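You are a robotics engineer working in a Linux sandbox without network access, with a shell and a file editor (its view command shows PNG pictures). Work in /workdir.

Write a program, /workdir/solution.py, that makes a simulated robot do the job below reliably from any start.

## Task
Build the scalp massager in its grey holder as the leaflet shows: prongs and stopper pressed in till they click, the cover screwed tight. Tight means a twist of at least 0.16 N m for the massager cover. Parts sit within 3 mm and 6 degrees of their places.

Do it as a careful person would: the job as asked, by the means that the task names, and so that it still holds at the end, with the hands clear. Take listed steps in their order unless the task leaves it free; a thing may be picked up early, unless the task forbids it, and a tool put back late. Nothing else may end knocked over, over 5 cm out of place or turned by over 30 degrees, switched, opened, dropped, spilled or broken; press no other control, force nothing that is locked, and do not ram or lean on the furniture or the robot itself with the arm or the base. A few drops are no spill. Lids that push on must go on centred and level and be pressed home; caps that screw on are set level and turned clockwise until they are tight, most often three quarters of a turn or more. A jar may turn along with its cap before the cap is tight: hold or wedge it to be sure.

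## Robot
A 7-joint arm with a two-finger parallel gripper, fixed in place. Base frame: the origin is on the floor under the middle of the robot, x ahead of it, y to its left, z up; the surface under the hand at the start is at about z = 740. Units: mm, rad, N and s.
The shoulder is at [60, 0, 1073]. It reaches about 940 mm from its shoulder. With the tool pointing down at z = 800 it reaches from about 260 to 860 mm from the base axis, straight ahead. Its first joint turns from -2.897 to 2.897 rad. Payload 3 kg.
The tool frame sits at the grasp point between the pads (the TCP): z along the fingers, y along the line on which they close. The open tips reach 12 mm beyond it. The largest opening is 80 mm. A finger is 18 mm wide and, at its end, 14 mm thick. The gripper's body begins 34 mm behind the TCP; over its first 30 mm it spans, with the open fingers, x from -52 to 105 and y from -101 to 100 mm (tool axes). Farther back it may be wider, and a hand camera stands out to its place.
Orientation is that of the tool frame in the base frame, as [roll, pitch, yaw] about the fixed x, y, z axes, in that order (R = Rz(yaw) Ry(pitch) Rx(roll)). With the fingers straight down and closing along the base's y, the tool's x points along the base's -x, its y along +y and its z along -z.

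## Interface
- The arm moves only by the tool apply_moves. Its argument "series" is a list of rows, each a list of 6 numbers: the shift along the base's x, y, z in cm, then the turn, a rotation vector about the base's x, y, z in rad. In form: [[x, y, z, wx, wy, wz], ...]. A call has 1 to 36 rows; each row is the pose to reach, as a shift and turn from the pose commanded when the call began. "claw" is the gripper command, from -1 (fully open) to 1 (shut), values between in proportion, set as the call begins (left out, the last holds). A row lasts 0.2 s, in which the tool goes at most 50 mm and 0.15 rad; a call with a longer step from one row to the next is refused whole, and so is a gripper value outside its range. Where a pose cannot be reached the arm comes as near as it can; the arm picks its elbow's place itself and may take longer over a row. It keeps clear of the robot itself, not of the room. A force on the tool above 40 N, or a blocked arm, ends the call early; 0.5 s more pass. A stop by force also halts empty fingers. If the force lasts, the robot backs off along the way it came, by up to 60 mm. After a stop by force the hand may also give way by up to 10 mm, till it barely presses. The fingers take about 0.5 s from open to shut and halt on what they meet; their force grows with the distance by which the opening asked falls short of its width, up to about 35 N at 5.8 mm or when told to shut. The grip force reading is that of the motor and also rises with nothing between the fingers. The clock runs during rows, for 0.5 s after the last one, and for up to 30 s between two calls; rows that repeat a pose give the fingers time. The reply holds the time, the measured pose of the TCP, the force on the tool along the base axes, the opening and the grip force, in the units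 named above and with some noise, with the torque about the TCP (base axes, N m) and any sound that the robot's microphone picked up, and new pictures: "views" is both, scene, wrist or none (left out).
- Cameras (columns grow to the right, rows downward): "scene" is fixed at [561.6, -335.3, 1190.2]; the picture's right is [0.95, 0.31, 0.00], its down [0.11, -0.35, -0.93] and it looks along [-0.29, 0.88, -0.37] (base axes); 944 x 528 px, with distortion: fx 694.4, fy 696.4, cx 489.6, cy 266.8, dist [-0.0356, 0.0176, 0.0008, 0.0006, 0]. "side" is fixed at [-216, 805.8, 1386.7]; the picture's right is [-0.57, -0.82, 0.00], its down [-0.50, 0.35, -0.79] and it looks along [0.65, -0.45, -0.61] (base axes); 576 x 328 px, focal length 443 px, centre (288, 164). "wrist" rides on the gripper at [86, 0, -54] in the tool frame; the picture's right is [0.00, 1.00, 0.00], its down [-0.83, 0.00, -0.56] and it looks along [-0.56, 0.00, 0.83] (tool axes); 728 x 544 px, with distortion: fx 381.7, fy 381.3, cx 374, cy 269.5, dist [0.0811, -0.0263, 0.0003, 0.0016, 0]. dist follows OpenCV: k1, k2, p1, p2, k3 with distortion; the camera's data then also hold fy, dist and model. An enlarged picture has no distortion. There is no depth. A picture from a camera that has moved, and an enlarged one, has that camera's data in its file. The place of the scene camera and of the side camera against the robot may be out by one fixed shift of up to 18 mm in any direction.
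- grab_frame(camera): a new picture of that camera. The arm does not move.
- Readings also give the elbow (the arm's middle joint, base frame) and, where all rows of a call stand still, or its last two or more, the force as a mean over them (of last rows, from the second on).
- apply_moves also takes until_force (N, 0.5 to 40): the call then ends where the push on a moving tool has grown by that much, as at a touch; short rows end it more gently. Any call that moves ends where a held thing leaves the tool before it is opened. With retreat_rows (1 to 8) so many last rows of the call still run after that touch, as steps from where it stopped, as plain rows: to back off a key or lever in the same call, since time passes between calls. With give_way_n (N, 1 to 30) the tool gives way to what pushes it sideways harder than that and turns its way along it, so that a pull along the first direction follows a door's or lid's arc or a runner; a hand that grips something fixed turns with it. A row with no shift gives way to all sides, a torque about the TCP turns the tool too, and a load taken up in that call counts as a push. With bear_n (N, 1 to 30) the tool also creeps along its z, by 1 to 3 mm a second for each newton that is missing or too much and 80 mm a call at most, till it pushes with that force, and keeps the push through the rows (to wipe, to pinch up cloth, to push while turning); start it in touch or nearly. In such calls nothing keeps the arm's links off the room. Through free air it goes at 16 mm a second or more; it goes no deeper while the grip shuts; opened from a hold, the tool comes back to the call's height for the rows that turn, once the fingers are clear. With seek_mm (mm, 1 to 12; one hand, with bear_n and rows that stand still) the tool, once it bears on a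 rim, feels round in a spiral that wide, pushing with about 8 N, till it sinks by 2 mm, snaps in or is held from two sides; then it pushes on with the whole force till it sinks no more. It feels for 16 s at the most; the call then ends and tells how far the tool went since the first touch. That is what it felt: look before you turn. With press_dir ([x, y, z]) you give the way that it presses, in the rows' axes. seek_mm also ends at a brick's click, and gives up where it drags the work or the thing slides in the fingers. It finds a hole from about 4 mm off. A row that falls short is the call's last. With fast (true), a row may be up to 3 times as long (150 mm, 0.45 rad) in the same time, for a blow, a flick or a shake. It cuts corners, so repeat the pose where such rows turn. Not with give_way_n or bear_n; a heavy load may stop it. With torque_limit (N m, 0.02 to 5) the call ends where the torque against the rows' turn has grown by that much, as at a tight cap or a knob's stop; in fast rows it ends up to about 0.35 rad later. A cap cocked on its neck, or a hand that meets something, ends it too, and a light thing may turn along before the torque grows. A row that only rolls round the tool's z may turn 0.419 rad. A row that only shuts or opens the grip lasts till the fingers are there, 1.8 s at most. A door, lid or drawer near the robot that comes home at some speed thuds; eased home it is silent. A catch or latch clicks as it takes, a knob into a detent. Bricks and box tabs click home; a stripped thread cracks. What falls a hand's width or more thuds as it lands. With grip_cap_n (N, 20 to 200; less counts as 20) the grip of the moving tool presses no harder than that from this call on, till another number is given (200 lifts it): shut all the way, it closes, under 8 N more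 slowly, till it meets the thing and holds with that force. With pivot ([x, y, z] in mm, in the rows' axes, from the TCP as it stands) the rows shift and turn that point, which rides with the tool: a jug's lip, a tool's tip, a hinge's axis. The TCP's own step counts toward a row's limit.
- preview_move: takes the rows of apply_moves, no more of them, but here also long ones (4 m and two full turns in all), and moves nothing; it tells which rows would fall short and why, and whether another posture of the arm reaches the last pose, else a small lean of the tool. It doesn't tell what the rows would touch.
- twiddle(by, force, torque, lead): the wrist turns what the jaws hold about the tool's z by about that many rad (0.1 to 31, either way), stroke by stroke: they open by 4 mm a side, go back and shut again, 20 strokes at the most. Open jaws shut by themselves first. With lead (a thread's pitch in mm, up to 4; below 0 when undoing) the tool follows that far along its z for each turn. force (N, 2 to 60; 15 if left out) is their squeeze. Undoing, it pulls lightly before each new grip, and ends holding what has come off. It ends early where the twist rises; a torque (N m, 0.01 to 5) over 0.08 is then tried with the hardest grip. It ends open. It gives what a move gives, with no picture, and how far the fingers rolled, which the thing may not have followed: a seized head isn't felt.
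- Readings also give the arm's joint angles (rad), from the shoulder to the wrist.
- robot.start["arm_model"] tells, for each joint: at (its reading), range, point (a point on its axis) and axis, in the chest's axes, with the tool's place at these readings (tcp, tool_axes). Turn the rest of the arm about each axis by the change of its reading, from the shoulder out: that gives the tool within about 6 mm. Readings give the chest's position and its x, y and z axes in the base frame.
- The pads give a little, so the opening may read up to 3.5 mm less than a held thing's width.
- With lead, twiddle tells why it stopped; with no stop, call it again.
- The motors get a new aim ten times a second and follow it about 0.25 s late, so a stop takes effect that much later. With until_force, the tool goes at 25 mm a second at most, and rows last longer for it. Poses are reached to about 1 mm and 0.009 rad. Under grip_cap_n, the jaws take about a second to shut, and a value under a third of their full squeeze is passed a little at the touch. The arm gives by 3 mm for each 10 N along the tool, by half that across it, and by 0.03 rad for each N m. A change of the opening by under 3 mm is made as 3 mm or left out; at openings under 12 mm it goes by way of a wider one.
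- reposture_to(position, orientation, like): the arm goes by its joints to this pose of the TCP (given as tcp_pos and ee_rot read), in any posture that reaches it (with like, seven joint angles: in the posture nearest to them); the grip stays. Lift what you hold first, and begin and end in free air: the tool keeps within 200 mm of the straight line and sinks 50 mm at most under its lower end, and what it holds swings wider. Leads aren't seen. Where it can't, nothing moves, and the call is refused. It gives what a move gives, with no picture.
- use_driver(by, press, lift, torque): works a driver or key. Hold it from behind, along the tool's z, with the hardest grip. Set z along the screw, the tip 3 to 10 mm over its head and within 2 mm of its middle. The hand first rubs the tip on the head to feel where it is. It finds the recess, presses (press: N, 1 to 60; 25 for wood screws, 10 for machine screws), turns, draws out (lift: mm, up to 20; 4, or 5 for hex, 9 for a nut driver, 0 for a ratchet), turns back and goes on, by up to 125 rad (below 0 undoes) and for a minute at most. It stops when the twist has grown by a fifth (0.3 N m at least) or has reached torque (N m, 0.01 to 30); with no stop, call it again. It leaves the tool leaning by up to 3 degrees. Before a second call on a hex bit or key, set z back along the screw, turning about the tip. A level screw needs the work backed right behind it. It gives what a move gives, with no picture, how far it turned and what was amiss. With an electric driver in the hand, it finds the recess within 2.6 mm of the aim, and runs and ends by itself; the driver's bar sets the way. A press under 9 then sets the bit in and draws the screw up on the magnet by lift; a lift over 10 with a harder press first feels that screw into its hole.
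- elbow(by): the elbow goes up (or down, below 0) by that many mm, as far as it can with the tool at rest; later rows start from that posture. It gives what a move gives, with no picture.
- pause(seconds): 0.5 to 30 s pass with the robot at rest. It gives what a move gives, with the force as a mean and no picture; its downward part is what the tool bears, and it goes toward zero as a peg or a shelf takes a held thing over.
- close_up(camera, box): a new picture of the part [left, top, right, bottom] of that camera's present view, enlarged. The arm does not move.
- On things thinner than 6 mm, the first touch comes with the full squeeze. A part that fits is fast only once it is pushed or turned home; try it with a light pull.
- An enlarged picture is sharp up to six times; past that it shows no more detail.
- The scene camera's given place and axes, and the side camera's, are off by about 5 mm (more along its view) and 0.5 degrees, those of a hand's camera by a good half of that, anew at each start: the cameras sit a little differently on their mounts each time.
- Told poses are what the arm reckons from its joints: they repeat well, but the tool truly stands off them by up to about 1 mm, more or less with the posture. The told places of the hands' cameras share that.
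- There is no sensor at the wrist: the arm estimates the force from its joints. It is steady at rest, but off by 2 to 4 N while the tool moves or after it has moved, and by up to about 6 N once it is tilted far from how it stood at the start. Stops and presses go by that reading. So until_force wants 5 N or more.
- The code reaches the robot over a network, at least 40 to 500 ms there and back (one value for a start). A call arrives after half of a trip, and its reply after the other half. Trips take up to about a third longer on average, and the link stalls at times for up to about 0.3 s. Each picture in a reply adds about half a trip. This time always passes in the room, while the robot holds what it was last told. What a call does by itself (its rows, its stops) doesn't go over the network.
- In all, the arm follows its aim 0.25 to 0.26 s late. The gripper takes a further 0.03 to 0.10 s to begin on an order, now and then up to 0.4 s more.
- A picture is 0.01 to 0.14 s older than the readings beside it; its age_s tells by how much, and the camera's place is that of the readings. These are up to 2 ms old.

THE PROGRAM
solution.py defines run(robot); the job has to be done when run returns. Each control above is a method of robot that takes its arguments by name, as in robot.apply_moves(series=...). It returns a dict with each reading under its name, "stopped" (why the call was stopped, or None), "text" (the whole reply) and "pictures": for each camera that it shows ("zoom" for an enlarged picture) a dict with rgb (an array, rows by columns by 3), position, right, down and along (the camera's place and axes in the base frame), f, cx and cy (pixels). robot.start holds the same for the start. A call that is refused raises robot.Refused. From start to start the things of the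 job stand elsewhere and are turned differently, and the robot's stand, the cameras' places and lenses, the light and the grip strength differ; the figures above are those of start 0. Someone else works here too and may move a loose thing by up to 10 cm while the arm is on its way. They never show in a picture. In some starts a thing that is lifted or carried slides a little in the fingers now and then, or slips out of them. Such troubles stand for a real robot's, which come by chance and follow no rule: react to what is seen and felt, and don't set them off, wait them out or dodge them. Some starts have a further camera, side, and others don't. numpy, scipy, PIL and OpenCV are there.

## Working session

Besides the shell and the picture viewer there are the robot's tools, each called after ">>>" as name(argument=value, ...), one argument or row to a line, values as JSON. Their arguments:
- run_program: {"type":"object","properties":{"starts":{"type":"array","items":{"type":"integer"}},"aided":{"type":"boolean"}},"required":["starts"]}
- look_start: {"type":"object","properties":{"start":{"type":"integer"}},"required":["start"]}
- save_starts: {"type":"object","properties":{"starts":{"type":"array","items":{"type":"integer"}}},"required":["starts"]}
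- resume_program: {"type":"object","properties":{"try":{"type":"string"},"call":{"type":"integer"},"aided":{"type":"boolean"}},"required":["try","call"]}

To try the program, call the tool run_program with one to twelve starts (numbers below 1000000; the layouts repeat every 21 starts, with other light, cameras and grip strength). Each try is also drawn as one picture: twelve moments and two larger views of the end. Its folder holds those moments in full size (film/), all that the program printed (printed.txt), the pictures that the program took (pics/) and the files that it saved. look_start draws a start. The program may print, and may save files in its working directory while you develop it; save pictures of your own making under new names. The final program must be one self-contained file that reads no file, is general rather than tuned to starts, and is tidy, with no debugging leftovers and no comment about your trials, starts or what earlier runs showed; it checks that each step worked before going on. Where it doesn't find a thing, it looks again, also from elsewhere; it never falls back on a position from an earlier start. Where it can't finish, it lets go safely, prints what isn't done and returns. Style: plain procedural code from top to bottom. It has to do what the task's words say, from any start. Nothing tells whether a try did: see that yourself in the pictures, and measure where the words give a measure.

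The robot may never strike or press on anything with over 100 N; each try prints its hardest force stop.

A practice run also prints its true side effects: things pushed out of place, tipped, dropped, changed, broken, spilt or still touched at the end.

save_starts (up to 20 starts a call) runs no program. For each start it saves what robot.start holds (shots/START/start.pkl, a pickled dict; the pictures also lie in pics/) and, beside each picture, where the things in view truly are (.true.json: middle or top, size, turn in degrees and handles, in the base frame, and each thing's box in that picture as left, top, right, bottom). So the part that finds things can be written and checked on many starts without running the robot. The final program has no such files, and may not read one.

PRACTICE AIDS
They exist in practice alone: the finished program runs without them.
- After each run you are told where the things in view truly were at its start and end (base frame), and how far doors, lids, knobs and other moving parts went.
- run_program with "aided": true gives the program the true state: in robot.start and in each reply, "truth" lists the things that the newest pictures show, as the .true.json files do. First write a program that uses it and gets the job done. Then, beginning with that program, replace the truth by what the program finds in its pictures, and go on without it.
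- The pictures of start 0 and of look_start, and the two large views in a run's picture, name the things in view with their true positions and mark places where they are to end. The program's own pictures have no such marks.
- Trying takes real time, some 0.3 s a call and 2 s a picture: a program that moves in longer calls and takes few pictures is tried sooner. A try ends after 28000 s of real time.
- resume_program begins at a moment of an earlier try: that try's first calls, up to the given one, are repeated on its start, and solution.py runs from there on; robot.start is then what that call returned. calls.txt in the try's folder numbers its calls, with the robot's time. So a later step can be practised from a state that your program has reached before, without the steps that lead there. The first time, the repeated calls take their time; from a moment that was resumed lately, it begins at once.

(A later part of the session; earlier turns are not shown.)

```bash
cd /workdir; cat dev/f_room.py dev/g_motion.py dev/h_survey.py
```

```text
# ---------------------------------------------------------------- keeping clear of things

MARGINS = np.array([0.8, 2, 3.5, 5, 8, 12, 18])
TALLEST = 1010.0     # nothing on the table stands higher than the leaflet
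MAST = (-160, 160)   # the post on the robot's own stand


def build_roofs(but=()):
    """Height maps of everything except these things, grown by each of the margins."""
    heights = world['clutter'].copy()
    for thing in known():
        if not any(thing is other for other in but):
            points = apply(thing['place'], skin(thing['kind']))
            np.maximum.at(heights, cells(points, 1), points[:, 2].astype(np.float32))
    roofs, grown = [], 0
    for margin in MARGINS:
        heights = cv2.dilate(heights, round_kernel(round(margin) - grown))
        grown = round(margin)
        roofs.append(heights + np.float32(margin))
    world['roofs'] = np.dstack(roofs)


def margins_kept(points):
    """For each of a stack of point sets, how many of the margins all its points keep."""
    if 'roofs' not in world:
        return (points[..., 2].min(-1)[:, None] > TALLEST + MARGINS).sum(1)
    return (points[..., 2:] > world['roofs'][cells(points, 1)]).all(1).sum(1)


@cache
def hand_skin(opening):
    """Points on the fingers, including the room that they close through, and on the rest of the hand."""
    gap = box((-9.5, 9.5), (-opening / 2, opening / 2), (11.9, 12))
    return box_skin(fingers(opening) + [gap], 3.0), box_skin(HAND_BODY, 9.0)


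def hand_room(tools, opening, load=None):
    """A grade for the room round the hand and its load at each tool pose: 0 collides, 5 is ample."""
    tips, body = hand_skin(round(opening))
    if load is not None:
        tips = np.r_[tips, apply(load['hold'], skin(load['kind'])[::23])]
    grades = []
    for some in np.array_split(tools, len(tools) // 100 + 1):
        bulk = apply(some, body)
        over_table = (bulk[..., 2].min(1)[:, None] > TABLE + MARGINS).sum(1)
        grades.append(np.minimum(margins_kept(apply(some, tips)), np.minimum(margins_kept(bulk), over_table) - 2))
    return np.clip(np.concatenate(grades), 0, 5)


BALL = unit(np.array([p for p in itertools.product((-2, -1, 0, 1, 2), repeat=3) if max(np.abs(p)) == 2], float))


def arm_clear(joints):
    """Whether the arm, taken as a row of balls, keeps off the mast, the table and the things on it."""
    points, axes, tools = forward(joints)
    elbow, wrist = points[:, 3], points[:, 4]
    balls = [(apply(tools, (0, 0, -190)), 52), (wrist + 50 * axes[:, 5], 52), (wrist - 50 * axes[:, 5], 52)]
    balls += [(wrist + share * (elbow - wrist), 55 + 30 * share) for share in (0, 0.2, 0.4, 0.6, 0.8, 1)]
    surface = np.concatenate([middle[:, None] + radius * BALL for middle, radius in balls], 1)
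    off_mast = np.linalg.norm(points[:, 2:, :2] - MAST, axis=2).min(1) > 135
    return (margins_kept(surface) >= 6) & (surface[..., 2].min(1) > TABLE + 10) & off_mast


def postures(route):
    """Postures at the first of these tool poses from which the arm can follow them all, the nearest first."""
    joints, good = solve(route[-1], seed_postures(route[-1]), 40, relax=True)
    for target in route[::-1]:
        joints = joints[good]
        if len(joints) == 0:
            return joints
        joints, good = solve(target, joints, 6)
        good &= (joint_room(joints) > 0.08) & (np.abs(joints[:, 2]) < 1.6) & arm_clear(joints)
    for refused in arm['refused']:
        good &= np.abs(joints - refused).max(1) > 0.25
    return np.array(sorted(joints[good], key=effort))


def effort(joints):
    """What a posture costs: the way there, and nearness to the joints' ends."""
    way = np.abs(joints - arm['joints']) @ (1, 1, 1, 1, 0.7, 0.7, 0.35)
    return way + abs(joints[2]) + 0.5 * abs(joints[4]) + 8 * max(0, 0.35 - joint_room(joints))


def choose(options, least=1):
    """The best of the options that is clear and within reach, with its posture; or None.

    An option holds a cost, the fingers' opening, and a route: tool poses joined by straight moves.
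    """
    options = [{**option, 'cost': option['cost'] + 5 * times_failed(option['route'][-1])}
               for option in options if within_reach(option['route'][-1])]
    options.sort(key=lambda option: option['cost'])
    best, bound = None, np.inf
    for batch in (options[k:k + 120] for k in range(0, len(options), 120)):
        if batch[0]['cost'] >= bound:
            break
        for opening in {option['opening'] for option in batch}:
            some = [option for option in batch if option['opening'] == opening]
            for option, grade in zip(some, hand_room(np.array([option['route'][-1] for option in some]), opening)):
                option['grade'] = grade
        for option in sorted((option for option in batch if option['grade'] >= least), key=price):
            if price(option) >= bound:
                break
            option['grade'] = hand_room(waypoints(option['route'], 6), option['opening']).min()
            found = postures(waypoints(option['route'], 45)) if option['grade'] >= least else []
            if len(found) and price(option) + 0.4 * effort(found[0]) < bound:
                best, bound = {**option, 'joints': found[0]}, price(option) + 0.4 * effort(found[0])
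    return best


def price(option):
    return option['cost'] + (9, 6, 3.5, 2, 1, 0)[option['grade']]


def times_failed(tool):
    return sum(np.abs((tool - other) * (30, 30, 30, 1)).max() < 7 for other in arm['failed'])


def within_reach(tool):
    return np.linalg.norm(apply(tool, (0, 0, -207)) - arm['points'][0]) < 795


def waypoints(route, spacing):
    found = [route[0][None]]
    for start, end in zip(route, route[1:]):
        distance, angle = apart(start, end)
        count = int(max(distance, 120 * angle) / spacing) + 1
        found.append(between(start, end, np.arange(1, count + 1) / count))
    return np.concatenate(found)


def lifted(joints, height):
    """A posture like this one with the hand at least so high, drawn in where the arm is far out."""
    tool = forward(joints[None])[2][0]
    target = raised(tool, max(0, height - tool[2, 3]))
    inward = -heading(bearing(tool[:3, 3] - arm['points'][0]))
    for pull in (0, 30, 70, 120):
        found, good = solve(pose(pull * inward) @ target, joints[None], 20)
        if good[0] and joint_room(found[0]) > 0.05:
            return found[0]
    return joints


def joint_path(goal, load):
    """Postures on a clear way to the goal, as low as the things in between allow."""
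    ends = np.array([arm['joints'], goal])
    first, last = hand_room(forward(ends)[2], arm['opening'], load)
    for ample, height in itertools.product((4, 2), (0, 830, 870, 910, 960, 1020, 1090)):
        path = np.array([ends[0], lifted(ends[0], height), lifted(goal, height), goal])
        counts = [int(np.abs(b - a).max() / 0.03) + 2 for a, b in zip(path, path[1:])]
        steps = np.concatenate([np.linspace(a, b, count) for a, b, count in zip(path, path[1:], counts)])
        gain = np.arange(len(steps)) // (4 if ample == 4 else 8)
        wanted = np.minimum(ample, np.minimum(first + gain, last + gain[::-1]))
        if (hand_room(forward(steps)[2], arm['opening'], load) >= wanted).all() and arm_clear(steps)[gain > 1].all():
            return path
    raise Trouble('there is no clear way for the arm')


# ---------------------------------------------------------------- moving

def note(reply):
    arm['tool'] = pose(reply['tcp_pos'], Rotation.from_euler('xyz', reply['ee_rot']).as_matrix())
    arm['joints'], arm['opening'] = np.array(reply['joint angles']), reply['opening']
    heard = [line for line in reply['text'].splitlines() if line.startswith('heard')]
    arm['clicks'] += sum('snap' in line or 'click' in line for line in heard)
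    return reply


def stay(rows=1, **options):
    return note(arm['robot'].apply_moves(series=[[0.0] * 6] * rows, **options))


def look():
    return develop(stay(views='wrist')['pictures']['wrist'])


def set_opening(width):
    """The gripper skips small changes, so these go by way of a wider opening."""
    for step in (8, 0) if 0.7 < abs(width - arm['opening']) < 4 < width else (0,):
        stay(2, claw=float(np.clip(1 - (width + step) / 40, -1, 1)))


def glide(target, stride=25.0, **options):
    """Move in a straight line, by stride mm a row. Tells whether a force ended the move."""
    if apart(arm['tool'], target)[1] > 0.1:
        stride = min(stride, 17)
    steps = waypoints([arm['tool'], target], stride)[1:]
    for batch in np.array_split(steps, len(steps) // 36 + 1):
        shifts = (batch[:, :3, 3] - arm['tool'][:3, 3]) / 10
        turns = Rotation.from_matrix(batch[:, :3, :3] @ arm['tool'][:3, :3].T).as_rotvec()
        if note(arm['robot'].apply_moves(series=np.c_[shifts, turns].tolist(), **options))['stopped']:
            return True
    return False


def settle(target, stride=25.0, within=0.45):
    """Move through free air to a pose, and correct what is left."""
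    for _ in range(3):
        if glide(target, stride):
            raise Trouble('the hand was stopped on its way')
        distance, angle = apart(arm['tool'], target)
        if distance < within and angle < within / 70:
            return
    if distance > 2.0 or angle > 0.03:
        raise Trouble('the hand did not get to its place')


def feel_down(target, force, beyond=0.0, stride=2):
    """Go down to a pose, or so far beyond it, till the push has grown by force. Gives the height left."""
    if arm['tool'][2, 3] < target[2, 3] + 15 or not glide(raised(target, 11), 2.5 * stride, until_force=force):
        glide(raised(target, -beyond), stride, until_force=force)
    return arm['tool'][2, 3] - target[2, 3]


def swing_to(joints):
    """One stretch by the joints. Tells whether the arm took the posture that was asked for."""
    tool = forward(joints[None])[2][0]
    angles = Rotation.from_matrix(tool[:3, :3]).as_euler('xyz')
    try:
        reply = arm['robot'].reposture_to(position=tool[:3, 3].tolist(), orientation=angles.tolist(), like=joints.tolist())
    except arm['robot'].Refused:
        dbg('   REFUSED', sys.exc_info()[1], show(arm['tool']), '->', show(tool), arm['joints'].round(2), joints.round(2))  # DEV
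        return False
    if note(reply)['stopped']:
        raise Trouble(f"the arm was stopped on its way: {reply['stopped'].split(';')[0]}")
    if np.abs(arm['joints'] - joints).max() > 0.15: dbg('   posture off', (arm['joints'] - joints).round(2), joints.round(2)) # DEV
    return np.abs(arm['joints'] - joints).max() < 0.2


def travel(goal, load=None):
    """Go by the joints to a posture, in short stretches along a clear way."""
    for stretch in (0.6, 0.3):
        path, stops = joint_path(goal, load), []
        for start, end in zip(path, path[1:]):
            count = int(np.ceil((np.abs(end - start) / (1, 1, 1, 1, 2, 2, 3)).max() / stretch - 0.01))
            stops += list(np.linspace(start, end, count + 1)[1:])
        if all(map(swing_to, stops)):
            return
    arm['refused'].append(goal)
    raise Trouble('the arm does not take the posture that is needed')


def rise(height):
    """Lift the hand straight up to a height, drawing it in where the arm is far out."""
    if arm['tool'][2, 3] < height - 2:
        glide(forward(lifted(arm['joints'], height)[None])[2][0], 35)


def view_from_above(point, height):
    """A picture of a point on the table, from as nearly overhead as the arm can get."""
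    outward = bearing(point - arm['points'][0])
    options = []
    for yaw, slant in itertools.product(range(-180, 180, 30), (0, 12, 24, 36)):
        eye = [*point[:2], TABLE] + height * (UP - np.tan(np.radians(slant)) * heading(outward))
        aim = Rotation.from_rotvec(-slant * heading(outward + 90), degrees=True).as_matrix()
        tool = pose(eye, aim) @ hand_down((0, 0, 0), outward + yaw, 34) @ pose(-CAMERA_IN_TOOL)
        options.append({'cost': slant / 5, 'opening': round(arm['opening']), 'route': [tool]})
    best = choose(options, least=4)
    if best is None:
        raise Trouble('no place to look from')
    travel(best['joints'])
    return look()


# ---------------------------------------------------------------- the survey

WANTED = {'cover': 1, 'tank': 1, 'plate': 1, 'stopper': 1, 'prong': 5}


def find_holder():
    """Sweep the camera to both sides of where the hand started, till the holder shows. Gives pictures of it."""
    facing = bearing(arm['zero tool'][:3, 3] - arm['points'][0])
    for radius, side in itertools.product((680, 540), (0, -28, 28, -56, 56, -84, 84)):
        world.clear()
        world.update(things=[], middle=arm['points'][0] + radius * heading(facing + side))
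        arm['mount'] = np.eye(4)
        try:
            pictures = [view_from_above(world['middle'], 430)]
            map_table(pictures)
            search('holder', pictures)
            for holder in known('holder'):
                world['middle'] = holder['place'][:3, 3].copy()
                pictures = turn_over_holder(1050, (-2.3, 0.8))
                calibrate([pictures])
                if agreement('holder', holder['place'], pictures) > CONVINCING['holder']:
                    return pictures
        except Trouble:
            continue
    raise Trouble('the holder is not to be seen')


def turn_over_holder(height, rolls):
    """Pictures of the holder between which only the last joint turns."""
    out = world['middle'] - arm['points'][0]
    spot = world['middle'] - heading(bearing(out)) * max(0, np.hypot(*out[:2]) - 720)
    found = postures([hand_down((*spot[:2], height), bearing(out) + 180)])
    if len(found) == 0:
        raise Trouble('the holder is out of reach')
    pictures = []
    for roll in sorted(rolls, key=lambda roll: abs(roll - arm['joints'][6])):
        travel(np.r_[found[0][:6], roll])
        pictures.append(look())
    return pictures


def calibrate(groups):
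    """Find how the wrist camera truly sits, from groups of pictures of the holder.

    The arm's own error is the same within a group, so the holder may shift a little between groups.
    """
    holder = known('holder')[0]
    spread = np.r_[3, 3, 7, [0.4] * 3, 20, 20, 0, 0, 0, 20, [0.6, 0.6, 0.4] * len(groups)]
    done = np.r_[arm['mount'][:3, 3], Rotation.from_matrix(arm['mount'][:3, :3]).as_rotvec(degrees=True),
                 np.zeros(len(spread) - 6)]
    start = holder['place'] = flat(*holder['place'][:2, 3], TABLE, bearing(holder['place'][:3, 0]))
    for reach in (16, 12, 8, 5, 3, 2, 1.2, 1.2):
        matches = []
        for k, group in enumerate(groups):
            shift = slice(12 + 3 * k, 15 + 3 * k)
            place = pose(done[shift]) @ holder['place']
            for picture in group:
                points, out, offsets, sizes = edges('holder', place, picture, known(but=holder), reach)
                rows = np.zeros((len(points), len(spread)))
                rows[:, :6], rows[:, 6:12] = -leverage(points, out, camera(picture)), leverage(points, out, place)
                rows[:, shift] = out
                matches.append((rows, offsets, sizes))
        done = done + robust_step(matches, spread, done, reach, 40 * len(matches))
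        arm['mount'], holder['place'] = nudge(done[:6]), start @ nudge(done[6:12])
    holder['place'] = pose(done[-3:] * (1, 1, 0)) @ holder['place']
    dbg('mount', done[:6].round(2).tolist(), done[12:].round(1).tolist()) # DEV


def find_notches(pictures):
    """Turn the holder's pose so that x runs through the notches, where the lip's dark inner edge is missing."""
    holder = known('holder')[0]
    section = [(r, y, SEAT + 1.5) for r in np.arange(39, 46, 0.5) for y in (-5, 0, 5)]
    roughness = []
    for quarter in range(4):
        points = apply(holder['place'] @ turn('z', 90 * quarter), section)
        shades = np.log([sample(picture['rgb'][..., 1], pixels(picture, points)) + 5 for picture in pictures])
        roughness.append(np.nansum(shades.std(1)))
    dbg('notch', np.round(roughness, 2)) # DEV
    if roughness[0] + roughness[2] > roughness[1] + roughness[3]:
        holder['place'] = holder['place'] @ turn('z', 90)


def find_parts(pictures):
    """Search the pictures for whatever is still missing. Tells whether all is found."""
    if not known('block'):
        search('block', pictures)
        for block in known('block'):
            ends = [block['place'] @ turn('z', yaw) for yaw in (0, 180)]
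            block['place'] = max(ends, key=lambda end: fit('stopper', end @ STOPPER_ON_BLOCK, pictures, [1] * 3 + [0] * 3)[1])
    for kind, count in WANTED.items():
        if len(known(kind)) < count:
            search(kind, pictures, count - len(known(kind)))
    return bool(known('block')) and all(len(known(kind)) == count for kind, count in WANTED.items())


def map_clutter():
    """Whatever covers the wood and is none of the known things counts as a tall obstacle."""
    covered = world['table'] * (1 - world['wood'])
    for thing in known():
        covered = erase(covered, thing, 2, 20)
    covered = cv2.morphologyEx(covered, cv2.MORPH_OPEN, round_kernel(9))
    height = TABLE + 85 if known('leaflet') else TALLEST
    world['clutter'] = (covered.repeat(2, 0).repeat(2, 1)[:-1, :-1] * height).astype(np.float32)


def overhead_spots():
    """Places to look down from: first four that cover the work area, then more in between."""
    rings = [(215, 45), (190, 0), (330, 22), (330, 67), (90, 45)]
    return [apply(known('holder')[0]['place'], radius * heading(first + 90 * k)) for radius, first in rings for k in range(4)]


def find_missing(pictures, spots):
    """Search these pictures, and then new ones from over the spots, till all parts are known."""
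    spots = list(spots)
    while not find_parts(pictures):
        if not spots:
            missing = [kind for kind, count in WANTED.items() if len(known(kind)) < count]
            raise Trouble(f"not to be seen: {', '.join(missing or ['block'])}")
        try:
            pictures = pictures + [view_from_above(spots.pop(0), 420)]
        except Trouble:
            rise(1070)


def drop_vanished(picture):
    """Forget the loose things whose places this picture shows to be empty. Tells whether there were any."""
    before = len(known())
    for thing in loose():
        offsets = edges(thing['kind'], thing['place'], picture, known(but=thing), 2.5)[2]
        whole = len(outline(LOOKS.get(thing['kind'], [thing['kind']])[0], thing['place'], picture)[0])
        if len(offsets) > max(10, 0.6 * whole) and np.isfinite(offsets).mean() < 0.25:
            dbg('   vanished', thing['kind'], thing['place'][:3, 3].round(), len(offsets), whole, np.isfinite(offsets).mean().round(2))  # DEV
            forget(thing)
    return len(known()) < before


def review():
    """Look over the work area, and find again whatever has been moved."""
    build_roofs()
    picture = view_from_above(world['middle'], 400)
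    drop_vanished(picture)
    find_missing([picture], overhead_spots())


def survey():
    rise(1070)
    high = find_holder()
    spots = overhead_spots()
    pictures = [view_from_above(spot, 420) for spot in spots[:4]] + high
    map_table(pictures)
    search('leaflet', pictures)
    world['area'] = cv2.dilate(world['table'], round_kernel(15))
    for leaflet in known('leaflet'):
        foot = flat(*leaflet['place'][:3, 3], bearing(leaflet['place'][:3, 0]))
        world['area'] *= apply(inv(foot), cell_points(2))[..., 1] < 0
    find_missing(pictures, spots[4:])
    map_clutter()
    build_roofs()
    low = turn_over_holder(885, (-2.9, -0.8, 1.3))
    calibrate([high, low])
    find_notches(low)
```

```bash
cd /workdir; cat dev/i_grasps.py dev/j_handling.py
```

```text
# ---------------------------------------------------------------- ways to take and to bring the parts

HOVER = 45.0
COLLAR = 2.5   # where the fingers take a prong by its collar, along its axis

# Round parts: the lowest height of the fingers on them, and their width there.
KNOBS = {'tank': (51.0, 21.2), 'cover': (52.5, 43.2), 'stopper': (3.5, 20.9)}

# How far above its seat a part is carried in, and how far above it the camera has a look first.
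LEAD_IN = {'plate': (14, 46), 'prong': (20, 58), 'tank': (26, 42), 'cover': (72, 72), 'stopper': (16, 24)}


def reaching(point, yaw, tilt=0, roll=0, depth=0.0):
    """A tool pose in which the fingers pass a point by depth."""
    lowest = 12 * np.cos(np.radians(tilt)) + 9 * abs(np.sin(np.radians(tilt)))
    return hand_down(point, yaw, 0, roll) @ pose((0, 0, depth - lowest)) @ turn('y', tilt)


def viewpoint(tool, height):
    """A pose above this one and drawn back, so that the camera looks down on what lies under it."""
    tilt = np.degrees(np.arcsin(tool[2, 0]))
    back = np.clip(55 + 1.9 * tilt, -30, 65) * heading(bearing(tool[:3, 0]) + 180)
    return pose(back + UP * height) @ tool


def grasp(tool, held, opening, width, cost, family, final=True):
    """An option for taking a part, which then has the pose held.

    The grasps of a family hold it alike. Only a final one may serve to build it in.
    """
    return {'route': [raised(tool, HOVER), tool], 'hold': inv(tool) @ held, 'opening': round(opening),
            'width': width, 'cost': cost, 'family': family, 'final': final}


def knob_grasps(kind, place):
    """Grasps of a round part by its top, whether it stands or lies; an overturned stopper is taken from its foot."""
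    ledge, width = KNOBS[kind]
    flip = flat(0, 0, 13.9) @ turn('y', 180) if lean(place) > 135 else np.eye(4)
    found = []
    for yaw, tilt, slack in itertools.product(range(0, 360, 15), (0, 15, -15, 30, -30, 42, -42, 54, -54, 64, -64), (22, 10)):
        held = place @ turn('z', yaw)
        tool = held @ flip @ reaching((0, 0, ledge), 0, tilt)
        slant = 180 - lean(tool)
        if slant < 62 and abs(tool[2, 1]) < 0.13 and lowest_corner(tool, width + slack) > TABLE + 1:
            found.append(grasp(tool, held, width + slack, width, max(slant, abs(tilt)) / 8 + 20 / slack, tilt))
            found[-1]['route'].insert(0, viewpoint(tool, HOVER))
    return found


def plate_grasps(place):
    """The plate is taken by one of its ears."""
    found = []
    for ear, camera_out, tilt, opening in itertools.product((0, 180), (0, 180), (0, 15, -15, 30, -30), (28, 21)):
        tool = reaching(apply(place @ turn('z', ear), (-52.5, 0, 7.5)), bearing(place[:3, 0]) + ear + camera_out, tilt)
        cost = abs(tilt) / 8 + camera_out / 120 + 2 * (opening < 28)
        found.append(grasp(tool, place, opening, 12, cost, (camera_out, tilt)))
    return found


def prong_grasps(place):
    """Grasps across a lying prong: square to it, or askew so that the closing fingers turn it into line.

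    It can be set upright if it is taken by its collar, with the fingers leaning toward its tip.
    """
    spots = [(COLLAR, 0, 25), (COLLAR, 0, 20), (15.5, 0, 23), (15.5, 0, 17), (-11, 0, 22), (-11, 0, 17), (-18, 0, 16)]
    spots += [(z, side * skew, opening) for side in (1, -1)
              for z, skew, opening in ((15.5, 12, 27), (COLLAR, 15, 29), (-11, 15, 25))]
    found = []
    for z, skew, opening in spots:
        point = apply(place, (0, 0, z))
        held = flat(*point, skew) @ pose(-point) @ place
        if skew and margins_kept(apply(raised(held, 2.5), skin('prong')[None, ::5]))[0] == 0:
            continue
        for side, slant, roll in itertools.product((1, -1), (-54, -42, -28, -14, 0, 12, 24, 32, 38, 44, 54), (0, 6, -6)):
            for depth in (7, 5.5, 4.3, 3.2):
                upright = z == COLLAR and slant >= 24 and skew == 0 and depth > 4
                tool = reaching(point, bearing(-side * held[:3, 2]), side * slant, roll, depth)
                cost = (abs(slant - 38) / 6 if upright else abs(slant) / 12) + abs(roll) / 4 + abs(skew) / 9
                cost += 0.7 * (7 - depth) + 2 * (opening < 21) + (z != COLLAR)
                if 1 < lowest_corner(tool, opening) - TABLE < (3 if skew else 12):
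                    found.append(grasp(tool, held, opening, 11.2, cost, (side, slant), upright))
    return found


def lengthwise_grasps(place):
    """Grasps from the head to the tip of a prong that lies close along something."""
    tipward, tip, found = bearing(-place[:3, 2]), apply(place, (0, 0, -30)), []
    for side, slope, offset, opening in itertools.product((1, -1), (0, 5, 10), (0, 4, -4), (62, 57)):
        middle = np.array([*apply(place, (0, 0, -8))[:2], tip[2] + 22 * np.tan(np.radians(slope))])
        tool = reaching(middle + offset * heading(tipward + 90), tipward + 90 * side, 0, -side * slope, 1.8)
        cost = 5 + slope / 3 + abs(offset) / 3 + 2 * (opening < 60)
        if lowest_corner(tool, opening) > TABLE + 0.5:
            found.append(grasp(tool, place, opening, 49, cost, 'lengthwise', False))
    return found


def lowest_corner(tool, opening):
    return apply(tool, [(x, side * (opening / 2 + 13), 12) for x in (-9, 9) for side in (-1, 1)])[:, 2].min()


def grasps(kind, place):
    if kind == 'prong':
        return prong_grasps(place) + lengthwise_grasps(place)
    return plate_grasps(place) if kind == 'plate' else knob_grasps(kind, place)


def plan_delivery(kind, hold, seat):
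    """The best way to bring a part that is held like this to its seat, by way of a look at the seat."""
    above, peek = LEAD_IN[kind]
    options = []
    for yaw in (0, 180) if kind == 'plate' else range(0, 360, 15):
        tool = seat @ turn('z', yaw) @ inv(hold)
        route = [viewpoint(tool, peek), raised(tool, peek), raised(tool, above), tool]
        options.append({'route': route, 'opening': round(RELEASE[kind]), 'cost': 0, 'yaw': yaw})
    return choose(options)


RELEASE = {'plate': 24, 'prong': 22, 'tank': 34, 'cover': 58, 'stopper': 34}   # the opening that lets a part go


def plan_grasp(part, seat=None):
    """The best grasp of a part with which it can go straight to its seat or, given none, to a free place."""
    kind = part['kind']
    build_roofs(but=[part])
    options = [option for option in grasps(kind, part['place']) if option['final'] or seat is None]
    while True:
        best = choose(options)
        if best is None:
            return None
        hold = best['hold']
        if seat is None:
            build_roofs()
            onward = plan_parking(kind, hold, best['width'], part['place'][:3, 3])
        else:
            build_roofs(but=[part] + known('tank') * (kind == 'cover'))
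            onward = plan_delivery(kind, hold, seat)
        if onward:
            return best
        options = [option for option in options if option['family'] != best['family']]
        build_roofs(but=[part])


def open_ground():
    """For each cell of the table's map: how far it is from things and from the edge, and from the handiest reach."""
    free = (world['roofs'][::2, ::2, 0] < TABLE) * world['table'] * world['area']
    radius = np.linalg.norm((cell_points(2) - arm['points'][0])[..., :2], axis=2)
    return 2 * cv2.distanceTransform(free, cv2.DIST_L2, 5), np.abs(radius - np.clip(radius, 480, 660))


def ease(place):
    """The grade of the room for the plainest grasps of a prong."""
    tools = [reaching(apply(place, (0, 0, z)), bearing(place[:3, 2]) + yaw, tilt, depth=5.5)
             for z in (COLLAR, 15.5, -11) for yaw in (0, 180) for tilt in (0, 20, -20)]
    return (hand_room(np.array(tools), 23) * [within_reach(tool) for tool in tools]).max()


def shoved(place, z, way):
    """Where a prong comes to lie as its end at z is pushed along a heading: pairs of a length and a pose.

    It swings round like a trailer that is backed, unless something beside it guides it.
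    """
    spine, step, found = [(0, 0, along) for along in range(-30, 17, 3)], 5 * heading(way), []
    for length in range(5, 105, 5):
        end, angle = apply(place, (0, 0, z)), np.radians(way - bearing(-z * place[:3, 2]))
        guesses = [flat(*(end + step), swing * np.sin(angle)) @ pose(-end) @ place for swing in (-7.7, 0)]
        free = [guess for guess in guesses if margins_kept(apply(raised(guess, -1.5), spine)[None])[0]]
        if not free or (np.cos(angle) < 0.3 and length > 30):
            break
        place = free[0]
        found.append((length, lie_down(place)))
    return found[2::3]


def pushers(place, z, way, length):
    """Options for pushing a prong's end at z along a heading, with an edge of the shut fingers."""
    frame = flat(*apply(place, (0, 0, z)), way)
    body, found = apply(inv(frame) @ place, skin('prong')[::3]), []
    for yaw, ahead, side, shift, under in itertools.product(range(0, 360, 90), (0, 15, 30, -15), (0, 12, -12, 24, -24),
                                                            (0, 1, -1), (4.5, 2)):
        depth, width = (14, 9) if yaw % 180 else (9, 14)
        aside = shift * (width - 4)
        before = body[np.abs(body[:, 1] - aside) < width + 3 + abs(side) / 5]
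        gap = 4 + (np.tan(np.radians(max(ahead, 0))) * (before[:, 2] + under) - before[:, 0]).max()
        start = frame @ pose((-gap, 0, -under)) @ turn('y', ahead) @ turn('x', side) @ hand_down((-depth, aside, 12), yaw)
        if lowest_corner(start, 0) > TABLE + 0.4 and gap < 22:
            view = viewpoint(pose(apply(place, (0, 0, -8)), start[:3, :3]), 70)
            route = [view, raised(start, HOVER), start, pose((gap + length) * heading(way)) @ start]
            cost = (abs(ahead) + abs(side)) / 15 + abs(shift) / 2 + (under < 3)
            found.append({'route': route, 'opening': 0, 'cost': cost, 'by tip': z < 0})
    return found


def plan_shove(prong):
    """The best way to push a prong out into the open by one of its ends."""
    build_roofs(but=[prong])
    room, far = open_ground()
    inland = cv2.erode(world['table'] * world['area'], round_kernel(20))
    outcomes = []
    for z, angle in itertools.product((12, -28), range(0, 360, 12)):
        way = bearing(prong['place'][:3, 2]) + angle
        for length, place in shoved(prong['place'], z, way):
            cell = cells(apply(place, (0, 0, -8)), 2)
            cost = length / 40 + 1.6 * (5 - ease(place)) + max(0, 50 - room[cell]) / 12 + far[cell] / 60
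            outcomes += [(cost, z, way, length, place)] * int(inland[cell])
    best = None
    for cost, z, way, length, place in sorted(outcomes, key=lambda outcome: outcome[0]):
        if best and cost + 3 > price(best):
            break
        plan = choose([{**option, 'cost': cost + option['cost']} for option in pushers(prong['place'], z, way, length)])
        if plan and (best is None or price(plan) < price(best)):
            best = plan
            best['outcome'] = place  # DEV
    return best


def free_spots(kind, close_to, count=8):
    """Places on the table that have room for a part and are easy to reach; a tall one keeps out of the way."""
    (room, far), grid = open_ground(), cell_points(2)
    worth = np.minimum(room, 75) - 0.08 * np.linalg.norm(grid - close_to, axis=2) - 0.3 * far
    worth[room < (45 if kind in ('prong', 'stopper') else 62)] = -np.inf
    for thing in known('prong', 'holder') * (kind in ('tank', 'cover')):
        worth -= np.maximum(0, 170 - np.linalg.norm(grid - thing['place'][:3, 3], axis=2))
    spots = []
    while len(spots) < count and worth.max() > -np.inf:
        spots.append(grid[np.unravel_index(worth.argmax(), worth.shape)])
        worth[np.linalg.norm(grid - spots[-1], axis=2) < 45] = -np.inf
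    return spots


def parking_poses(kind, hold, width):
    """The poses over the table in which the hand can let go of a part, the best first."""
    rests = [way[0] for way, support, _ in RESTING[kind] if support is None]
    if kind == 'stopper':   # overturned, it is let go so far tilted that it falls on its side
        rests[2] = flat(0, 0, 16) @ turn('y', 128)
    rests = [rest @ turn('z', spin) for rest in rests for spin in (0, 180)]
    tools = [raised(rest, TABLE) @ inv(hold) for rest in rests]
    body = hand_skin(0)[1]
    return [rest for rest, tool in zip(rests, tools)
            if lowest_corner(tool, width) > TABLE - 4 and apply(tool, body)[:, 2].min() > TABLE + 4]


def plan_parking(kind, hold, width, close_to):
    """Where to put a held part down so that it is easy to take again."""
    options, spots, rests = [], enumerate(free_spots(kind, close_to)), enumerate(parking_poses(kind, hold, width))
    for (rank, spot), (choice, rest), yaw in itertools.product(spots, rests, range(0, 360, 30)):
        place = flat(*spot, yaw) @ rest
        tool = place @ inv(hold)
        again = reaching(apply(place, (0, 0, 14)), yaw + 180, 38, depth=7) if kind == 'prong' else tool
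        room = hand_room(again[None], 24)[0]
        if room >= 3 - 2 * (kind == 'stopper'):
            options.append({'route': [raised(tool, HOVER), tool], 'opening': round(width + 12),
                            'cost': rank / 2 + 6 * choice + 5 - room, 'place': place, 'again': again})
    while True:
        best = choose(options)
        if best is None or choose([grasp(best['again'], best['place'], 24, 0, 0, None)]):
            return best
        options = [option for option in options if option['place'] is not best['place']]


# ---------------------------------------------------------------- taking and putting down

# A part that stops higher than this above its seat has caught on something.
CAUGHT = {'plate': 2.5, 'prong': 3.0, 'tank': 4.0, 'cover': 3.0, 'stopper': 4.0}


def grip_is(width):
    return -3.5 < arm['opening'] - width < 3.0


def look_closely(part, plan):
    """Bring the hand to where a plan begins, and correct the place of the part by a picture from there."""
    kind = part['kind']
    set_opening(plan['opening'])
    build_roofs()
    travel(plan['joints'])
    picture = look()
    guesses = [part['place']]
    if kind == 'prong':
        guesses.append(flat(*middle_of(part), 180) @ pose(-middle_of(part)) @ part['place'])
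    place, quality = max((fit_resting(kind, guess, [picture], known(but=part), 6) for guess in guesses), key=second)
    dbg('  hover', kind, show(part['place']), '->', show(place), round(quality, 2))  # DEV
    if quality < CONVINCING[kind]:
        forget(part)
        arm['mistaken'].append(part)
        arm['failed'].append(plan['route'][-1])
        raise Trouble(f'the {kind} is no longer where it was')
    part['place'] = place
    if drop_vanished(picture):
        raise Trouble(f'something near the {kind} has moved')
    return picture


def line_up(part, plan):
    """The planned route to a part, corrected by a close look."""
    before = part['place']
    look_closely(part, plan)
    distance, angle = apart(part['place'], before)
    route = [part['place'] @ inv(before) @ tool for tool in plan['route']]
    build_roofs(but=[part])
    if distance > 10 or angle > 0.3 or hand_room(waypoints(route, 6), plan['opening']).min() == 0:
        raise Trouble(f"the way to the {part['kind']} is not as planned")
    return route


def reach_down(over, tool, to_ground=False):
    """Go down to a pose beside or round a part, or a little farther till the fingers are on the ground."""
    settle(over, within=2)
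    settle(raised(tool, 26), 8)
    left = feel_down(tool, 7, 2.5 * to_ground)
    dbg('  reached, left', round(left, 1), 'off', np.round(apply(inv(tool), arm['tool'][:3, 3]), 1))  # DEV
    if left > 2.5:
        arm['failed'].append(tool)
        raise Trouble('the fingers met something on their way down')


def take(part, plan, route=None):
    """Grasp a part, see how it sits in the hand, and lift it."""
    kind = part['kind']
    *_, over, tool = route or line_up(part, plan)
    reach_down(over, tool, plan['family'] == 'lengthwise')
    set_opening(0)
    dbg('  grip', arm['opening'])  # DEV
    forget(part)
    arm['handled'].add(kind)
    if not grip_is(plan['width']):
        arm['failed'].append(tool)
        set_opening(plan['opening'])
        glide(over, 8)
        raise Trouble(f'the {kind} is not between the fingers')
    place = tool @ plan['hold']
    if kind in KNOBS:
        place = arm['tool'] @ pose((0, -apply(inv(arm['tool']), place[:3, 3])[1], 0)) @ inv(arm['tool']) @ place
    else:
        place, quality = fit(kind, place, [look()], (1.5, 1.5, 0.1, 0, 0, 3), known(), 3)
        dbg('  held', show(tool @ plan['hold']), '->', show(place), round(quality, 2))  # DEV
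    arm['load'] = {'kind': kind, 'hold': inv(arm['tool']) @ place, 'width': arm['opening']}
    glide(over, 8)
    check_grip()


def holding():
    return arm['load'] is not None and arm['opening'] > arm['load']['width'] - 6


def check_grip():
    if not holding():
        raise Trouble(f"the {arm['load']['kind']} has slipped out of the fingers")


def seen_in_hand(picture):
    """Where the picture shows the part in the hand, and how well."""
    kind, place = held()['kind'], held()['place']
    if kind == 'prong':   # its distance from the camera hardly shows
        end_on = round(abs(unit(camera(picture)[:3, 3] - place[:3, 3]) @ place[:3, 2]))
        frame, spread = place, (1.5 * end_on, 1, 1.5 * (1 - end_on), 1.5, 3 * end_on, 0)
    elif kind == 'plate':
        frame, spread = arm['tool'] @ pose((0, 0, 6)), (1.5, 0.3, 1.5, 0.5, 4, 0.5)
    else:
        frame, spread = place @ pose((0, 0, KNOBS[kind][0] + 8)), (0.4, 0.5, 2, 0, 1.2, 0)
    return fit(kind, place, [picture], spread, (), 5, frame)


def check_hold(picture):
    """Allow for a small slide of the part in the hand; one that has slid far has to be taken anew."""
    check_grip()
    load = arm['load']
    if load['kind'] == 'stopper':   # in the hand's shadow it can't be told from its background
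        return
    place, quality = seen_in_hand(picture)
    dbg('  in hand', show(arm['tool'] @ load['hold']), '->', show(place), round(quality, 2))  # DEV
    if quality > 0.45:
        load['hold'] = inv(arm['tool']) @ place
    elif load['kind'] not in KNOBS:
        raise Trouble(f"the {load['kind']} has slid in the fingers")


def held():
    return {'kind': arm['load']['kind'], 'place': arm['tool'] @ arm['load']['hold'], 'set': False}


def let_go(opening):
    """Open the hand and lift it off. Gives the part that it held."""
    part = held()
    set_opening(opening)
    arm['load'] = None
    world['things'].append(part)
    glide(raised(arm['tool'], HOVER), 10)
    return part


def park():
    """Put the part in the hand down on a free place."""
    load = arm['load']
    build_roofs()
    plan = plan_parking(load['kind'], load['hold'], load['width'], arm['tool'][:3, 3])
    if plan is None:
        raise Trouble(f"there is no free place for the {load['kind']}")
    travel(plan['joints'], load)
    check_grip()
    tool = plan['route'][-1]
    left = feel_down(tool, 6, 2)
    dbg('  parked', show(plan['place']), 'left', round(left, 1))  # DEV
    check_grip()
    if left > 15:
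        arm['failed'].append(tool)
        raise Trouble('the place that seemed free is not')
    part = let_go(plan['opening'])
    part['place'] = flat(*(part['place'] - plan['place'])[:2, 3], 0) @ plan['place']


def shove(prong, plan):
    _, over, start, end = line_up(prong, plan)
    reach_down(over, start, plan['by tip'])
    way = (end - start)[:3, 3]
    forget(prong)
    arm['failed'].append(end)
    glide(pose(way + 0.8 * UP * plan['by tip']) @ arm['tool'], 3, until_force=8)
    glide(pose(2 * UP - 3 * unit(way)) @ arm['tool'])
    glide(raised(arm['tool'], HOVER), 10)


def cheapest(parts, planner):
    """The best plan that a planner has for any of these parts: price, part and plan."""
    plans = [(price(plan), part, plan) for part, plan in zip(parts, map(planner, parts)) if plan]
    return min(plans, key=lambda found: found[0], default=(np.inf, None, None))


def plan_loosening(parts):
    """The easiest way to get one of these parts into the open, by lifting or pushing it: price, part and plan."""
    lift = cheapest(parts, plan_grasp)
    if lift[0] <= 9:
        return lift
    push = cheapest([part for part in parts if part['kind'] == 'prong'], plan_shove)
    return push if push[0] < lift[0] + 2 else lift


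def hinders(thing, parts, cost):
    """Whether one of the parts would be clearly easier to get at than for this cost if the thing were gone."""
    if not any(0 < np.linalg.norm(middle_of(thing) - middle_of(part)) < 160 for part in parts):
        return False
    things = known()
    forget(thing)
    eased = plan_loosening(parts)[0] < cost - 4
    world['things'] = things
    return eased


def loosen(parts):
    """Get one of these parts into the open, or else make room round them. Tells whether anything could be done."""
    cost, part, plan = plan_loosening(parts)
    if cost > 16:
        aside = cheapest([thing for thing in loose('tank', 'cover', 'plate') if hinders(thing, parts, cost)], plan_grasp)
        cost, part, plan = aside if aside[1] else (cost, part, plan)
    if plan is None:
        return False
    if 'by tip' in plan:
        dbg('shove', show(part['place']), plan['by tip'], plan['grade'], round(cost, 1), (plan['route'][-1] - plan['route'][-2])[:3, 3].round(), '=>', show(plan['outcome']))  # DEV
        shove(part, plan)
    else:
        dbg('move aside', part['kind'], show(part['place']), plan['family'], plan['grade'], plan['opening'], round(cost, 1))  # DEV
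        take(part, plan)
        park()
    return True


def fetch(kind, seat):
    """Take a loose part of this kind in such a way that it can go to its seat."""
    for _ in range(8):
        review()
        _, part, plan = cheapest(loose(kind), lambda each: plan_grasp(each, seat))
        if plan:
            dbg('fetch', kind, show(part['place']), plan['family'], plan['grade'], plan['opening'])  # DEV
            return take(part, plan)
        if not loosen(loose(kind)):
            break
    raise Trouble(f'the {kind} cannot be taken where it lies')


def plan_into_bore(prong):
    """The fingers fit into the holder's bore only in its very middle, and barely open."""
    middle = apply(built('holder')['place'], (0, 0, 6.5))
    tools = [reaching(middle, bearing(prong['place'][:3, 2]) + yaw) for yaw in (0, 180)]
    build_roofs(but=[prong, built('holder')])
    plan = choose([{'route': [viewpoint(tool, 75), raised(tool, 75), tool], 'opening': 16, 'cost': 0} for tool in tools])
    if plan is None:
        raise Trouble('the hand cannot get into the holder')
    return plan


def roll_to_middle(prong, tool):
    """Roll a prong in the bore toward its middle under the shut fingertips; it goes half as far as they do."""
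    along, aside, _ = apply(inv(tool), prong['place'][:3, 3])
    x = along - np.clip(along, -6, 6)
    limit = np.sqrt(34.5 ** 2 - (abs(x) + 9.5) ** 2) - 22
    start = np.clip(1.6 * aside, -limit, limit)
    stroke = min(2.4 * abs(aside), limit + abs(start), 2 * (13 + abs(start) - abs(aside)))
    top = raised(tool @ pose((x, start, 0)), 12.6)
    set_opening(0)
    reach_down(raised(top, 55), top, True)
    glide(raised(arm['tool'] @ pose((0, -np.sign(aside) * stroke, 0)), -1.2), 2, until_force=12)
    glide(raised(arm['tool'], 55), 8)
    prong['place'] = pose(-np.sign(aside) * stroke / 2 * tool[:3, 1]) @ prong['place']


def fish_out(prong):
    """Take a prong out of the holder's bore."""
    holder = built('holder')
    for _ in range(10):
        plan = plan_into_bore(prong)
        picture = look_closely(prong, plan)
        refit(holder, picture, spread=(1, 1, 0, 0, 0, 0))
        plan = plan_into_bore(prong)
        tool = plan['route'][-1]
        _, aside, along = apply(inv(prong['place']), tool[:3, 3])
        width = 14.2 if along > -9.5 else 9.6
        dbg('  bore', round(aside, 1), round(along, 1))  # DEV
        if abs(aside) + width / 2 < 8.5:
            hold = inv(tool) @ pose(aside * prong['place'][:3, 1]) @ prong['place']
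            take(prong, {**plan, 'hold': hold, 'width': 11.2, 'family': 'bore'}, plan['route'])
            return park()
        roll_to_middle(prong, tool)
    raise Trouble('the prong in the holder cannot be got to its middle')


def carry_to(seat):
    """Carry the load to where the camera sees its seat. Gives the picture and the load's turn on the seat."""
    load = arm['load']
    build_roofs(but=known('tank') * (load['kind'] == 'cover'))
    plan = plan_delivery(load['kind'], load['hold'], seat)
    if plan is None:
        raise Trouble(f"the {load['kind']} cannot be brought to its place as it is held")
    build_roofs()
    travel(plan['joints'], load)
    picture = look()
    check_hold(picture)
    return picture, turn('z', plan['yaw'])


def ring_of(radius, count=6):
    return [radius * heading(360 * k / count) for k in range(count)]


def lower_into(seat, asides, beyond=4.0):
    """Lower the load into its seat; where it catches, try again a little to the side."""
    kind = arm['load']['kind']
    above, peek = LEAD_IN[kind]
    tool = seat @ inv(arm['load']['hold'])
    settle(raised(tool, peek), within=2)
    for aside in [np.zeros(3)] + asides:
        aim = pose(aside) @ tool
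        settle(raised(aim, above), 10)
        left = feel_down(aim, 6, beyond, 1)
        dbg('  lowered', kind, np.round(aside, 1), 'left', round(left, 1))  # DEV
        check_grip()
        if left < CAUGHT[kind]:
            return
        if left > above - 3:
            break
        glide(raised(arm['tool'], above - left), 8)
    raise Trouble(f'the {kind} does not go into its place')
```

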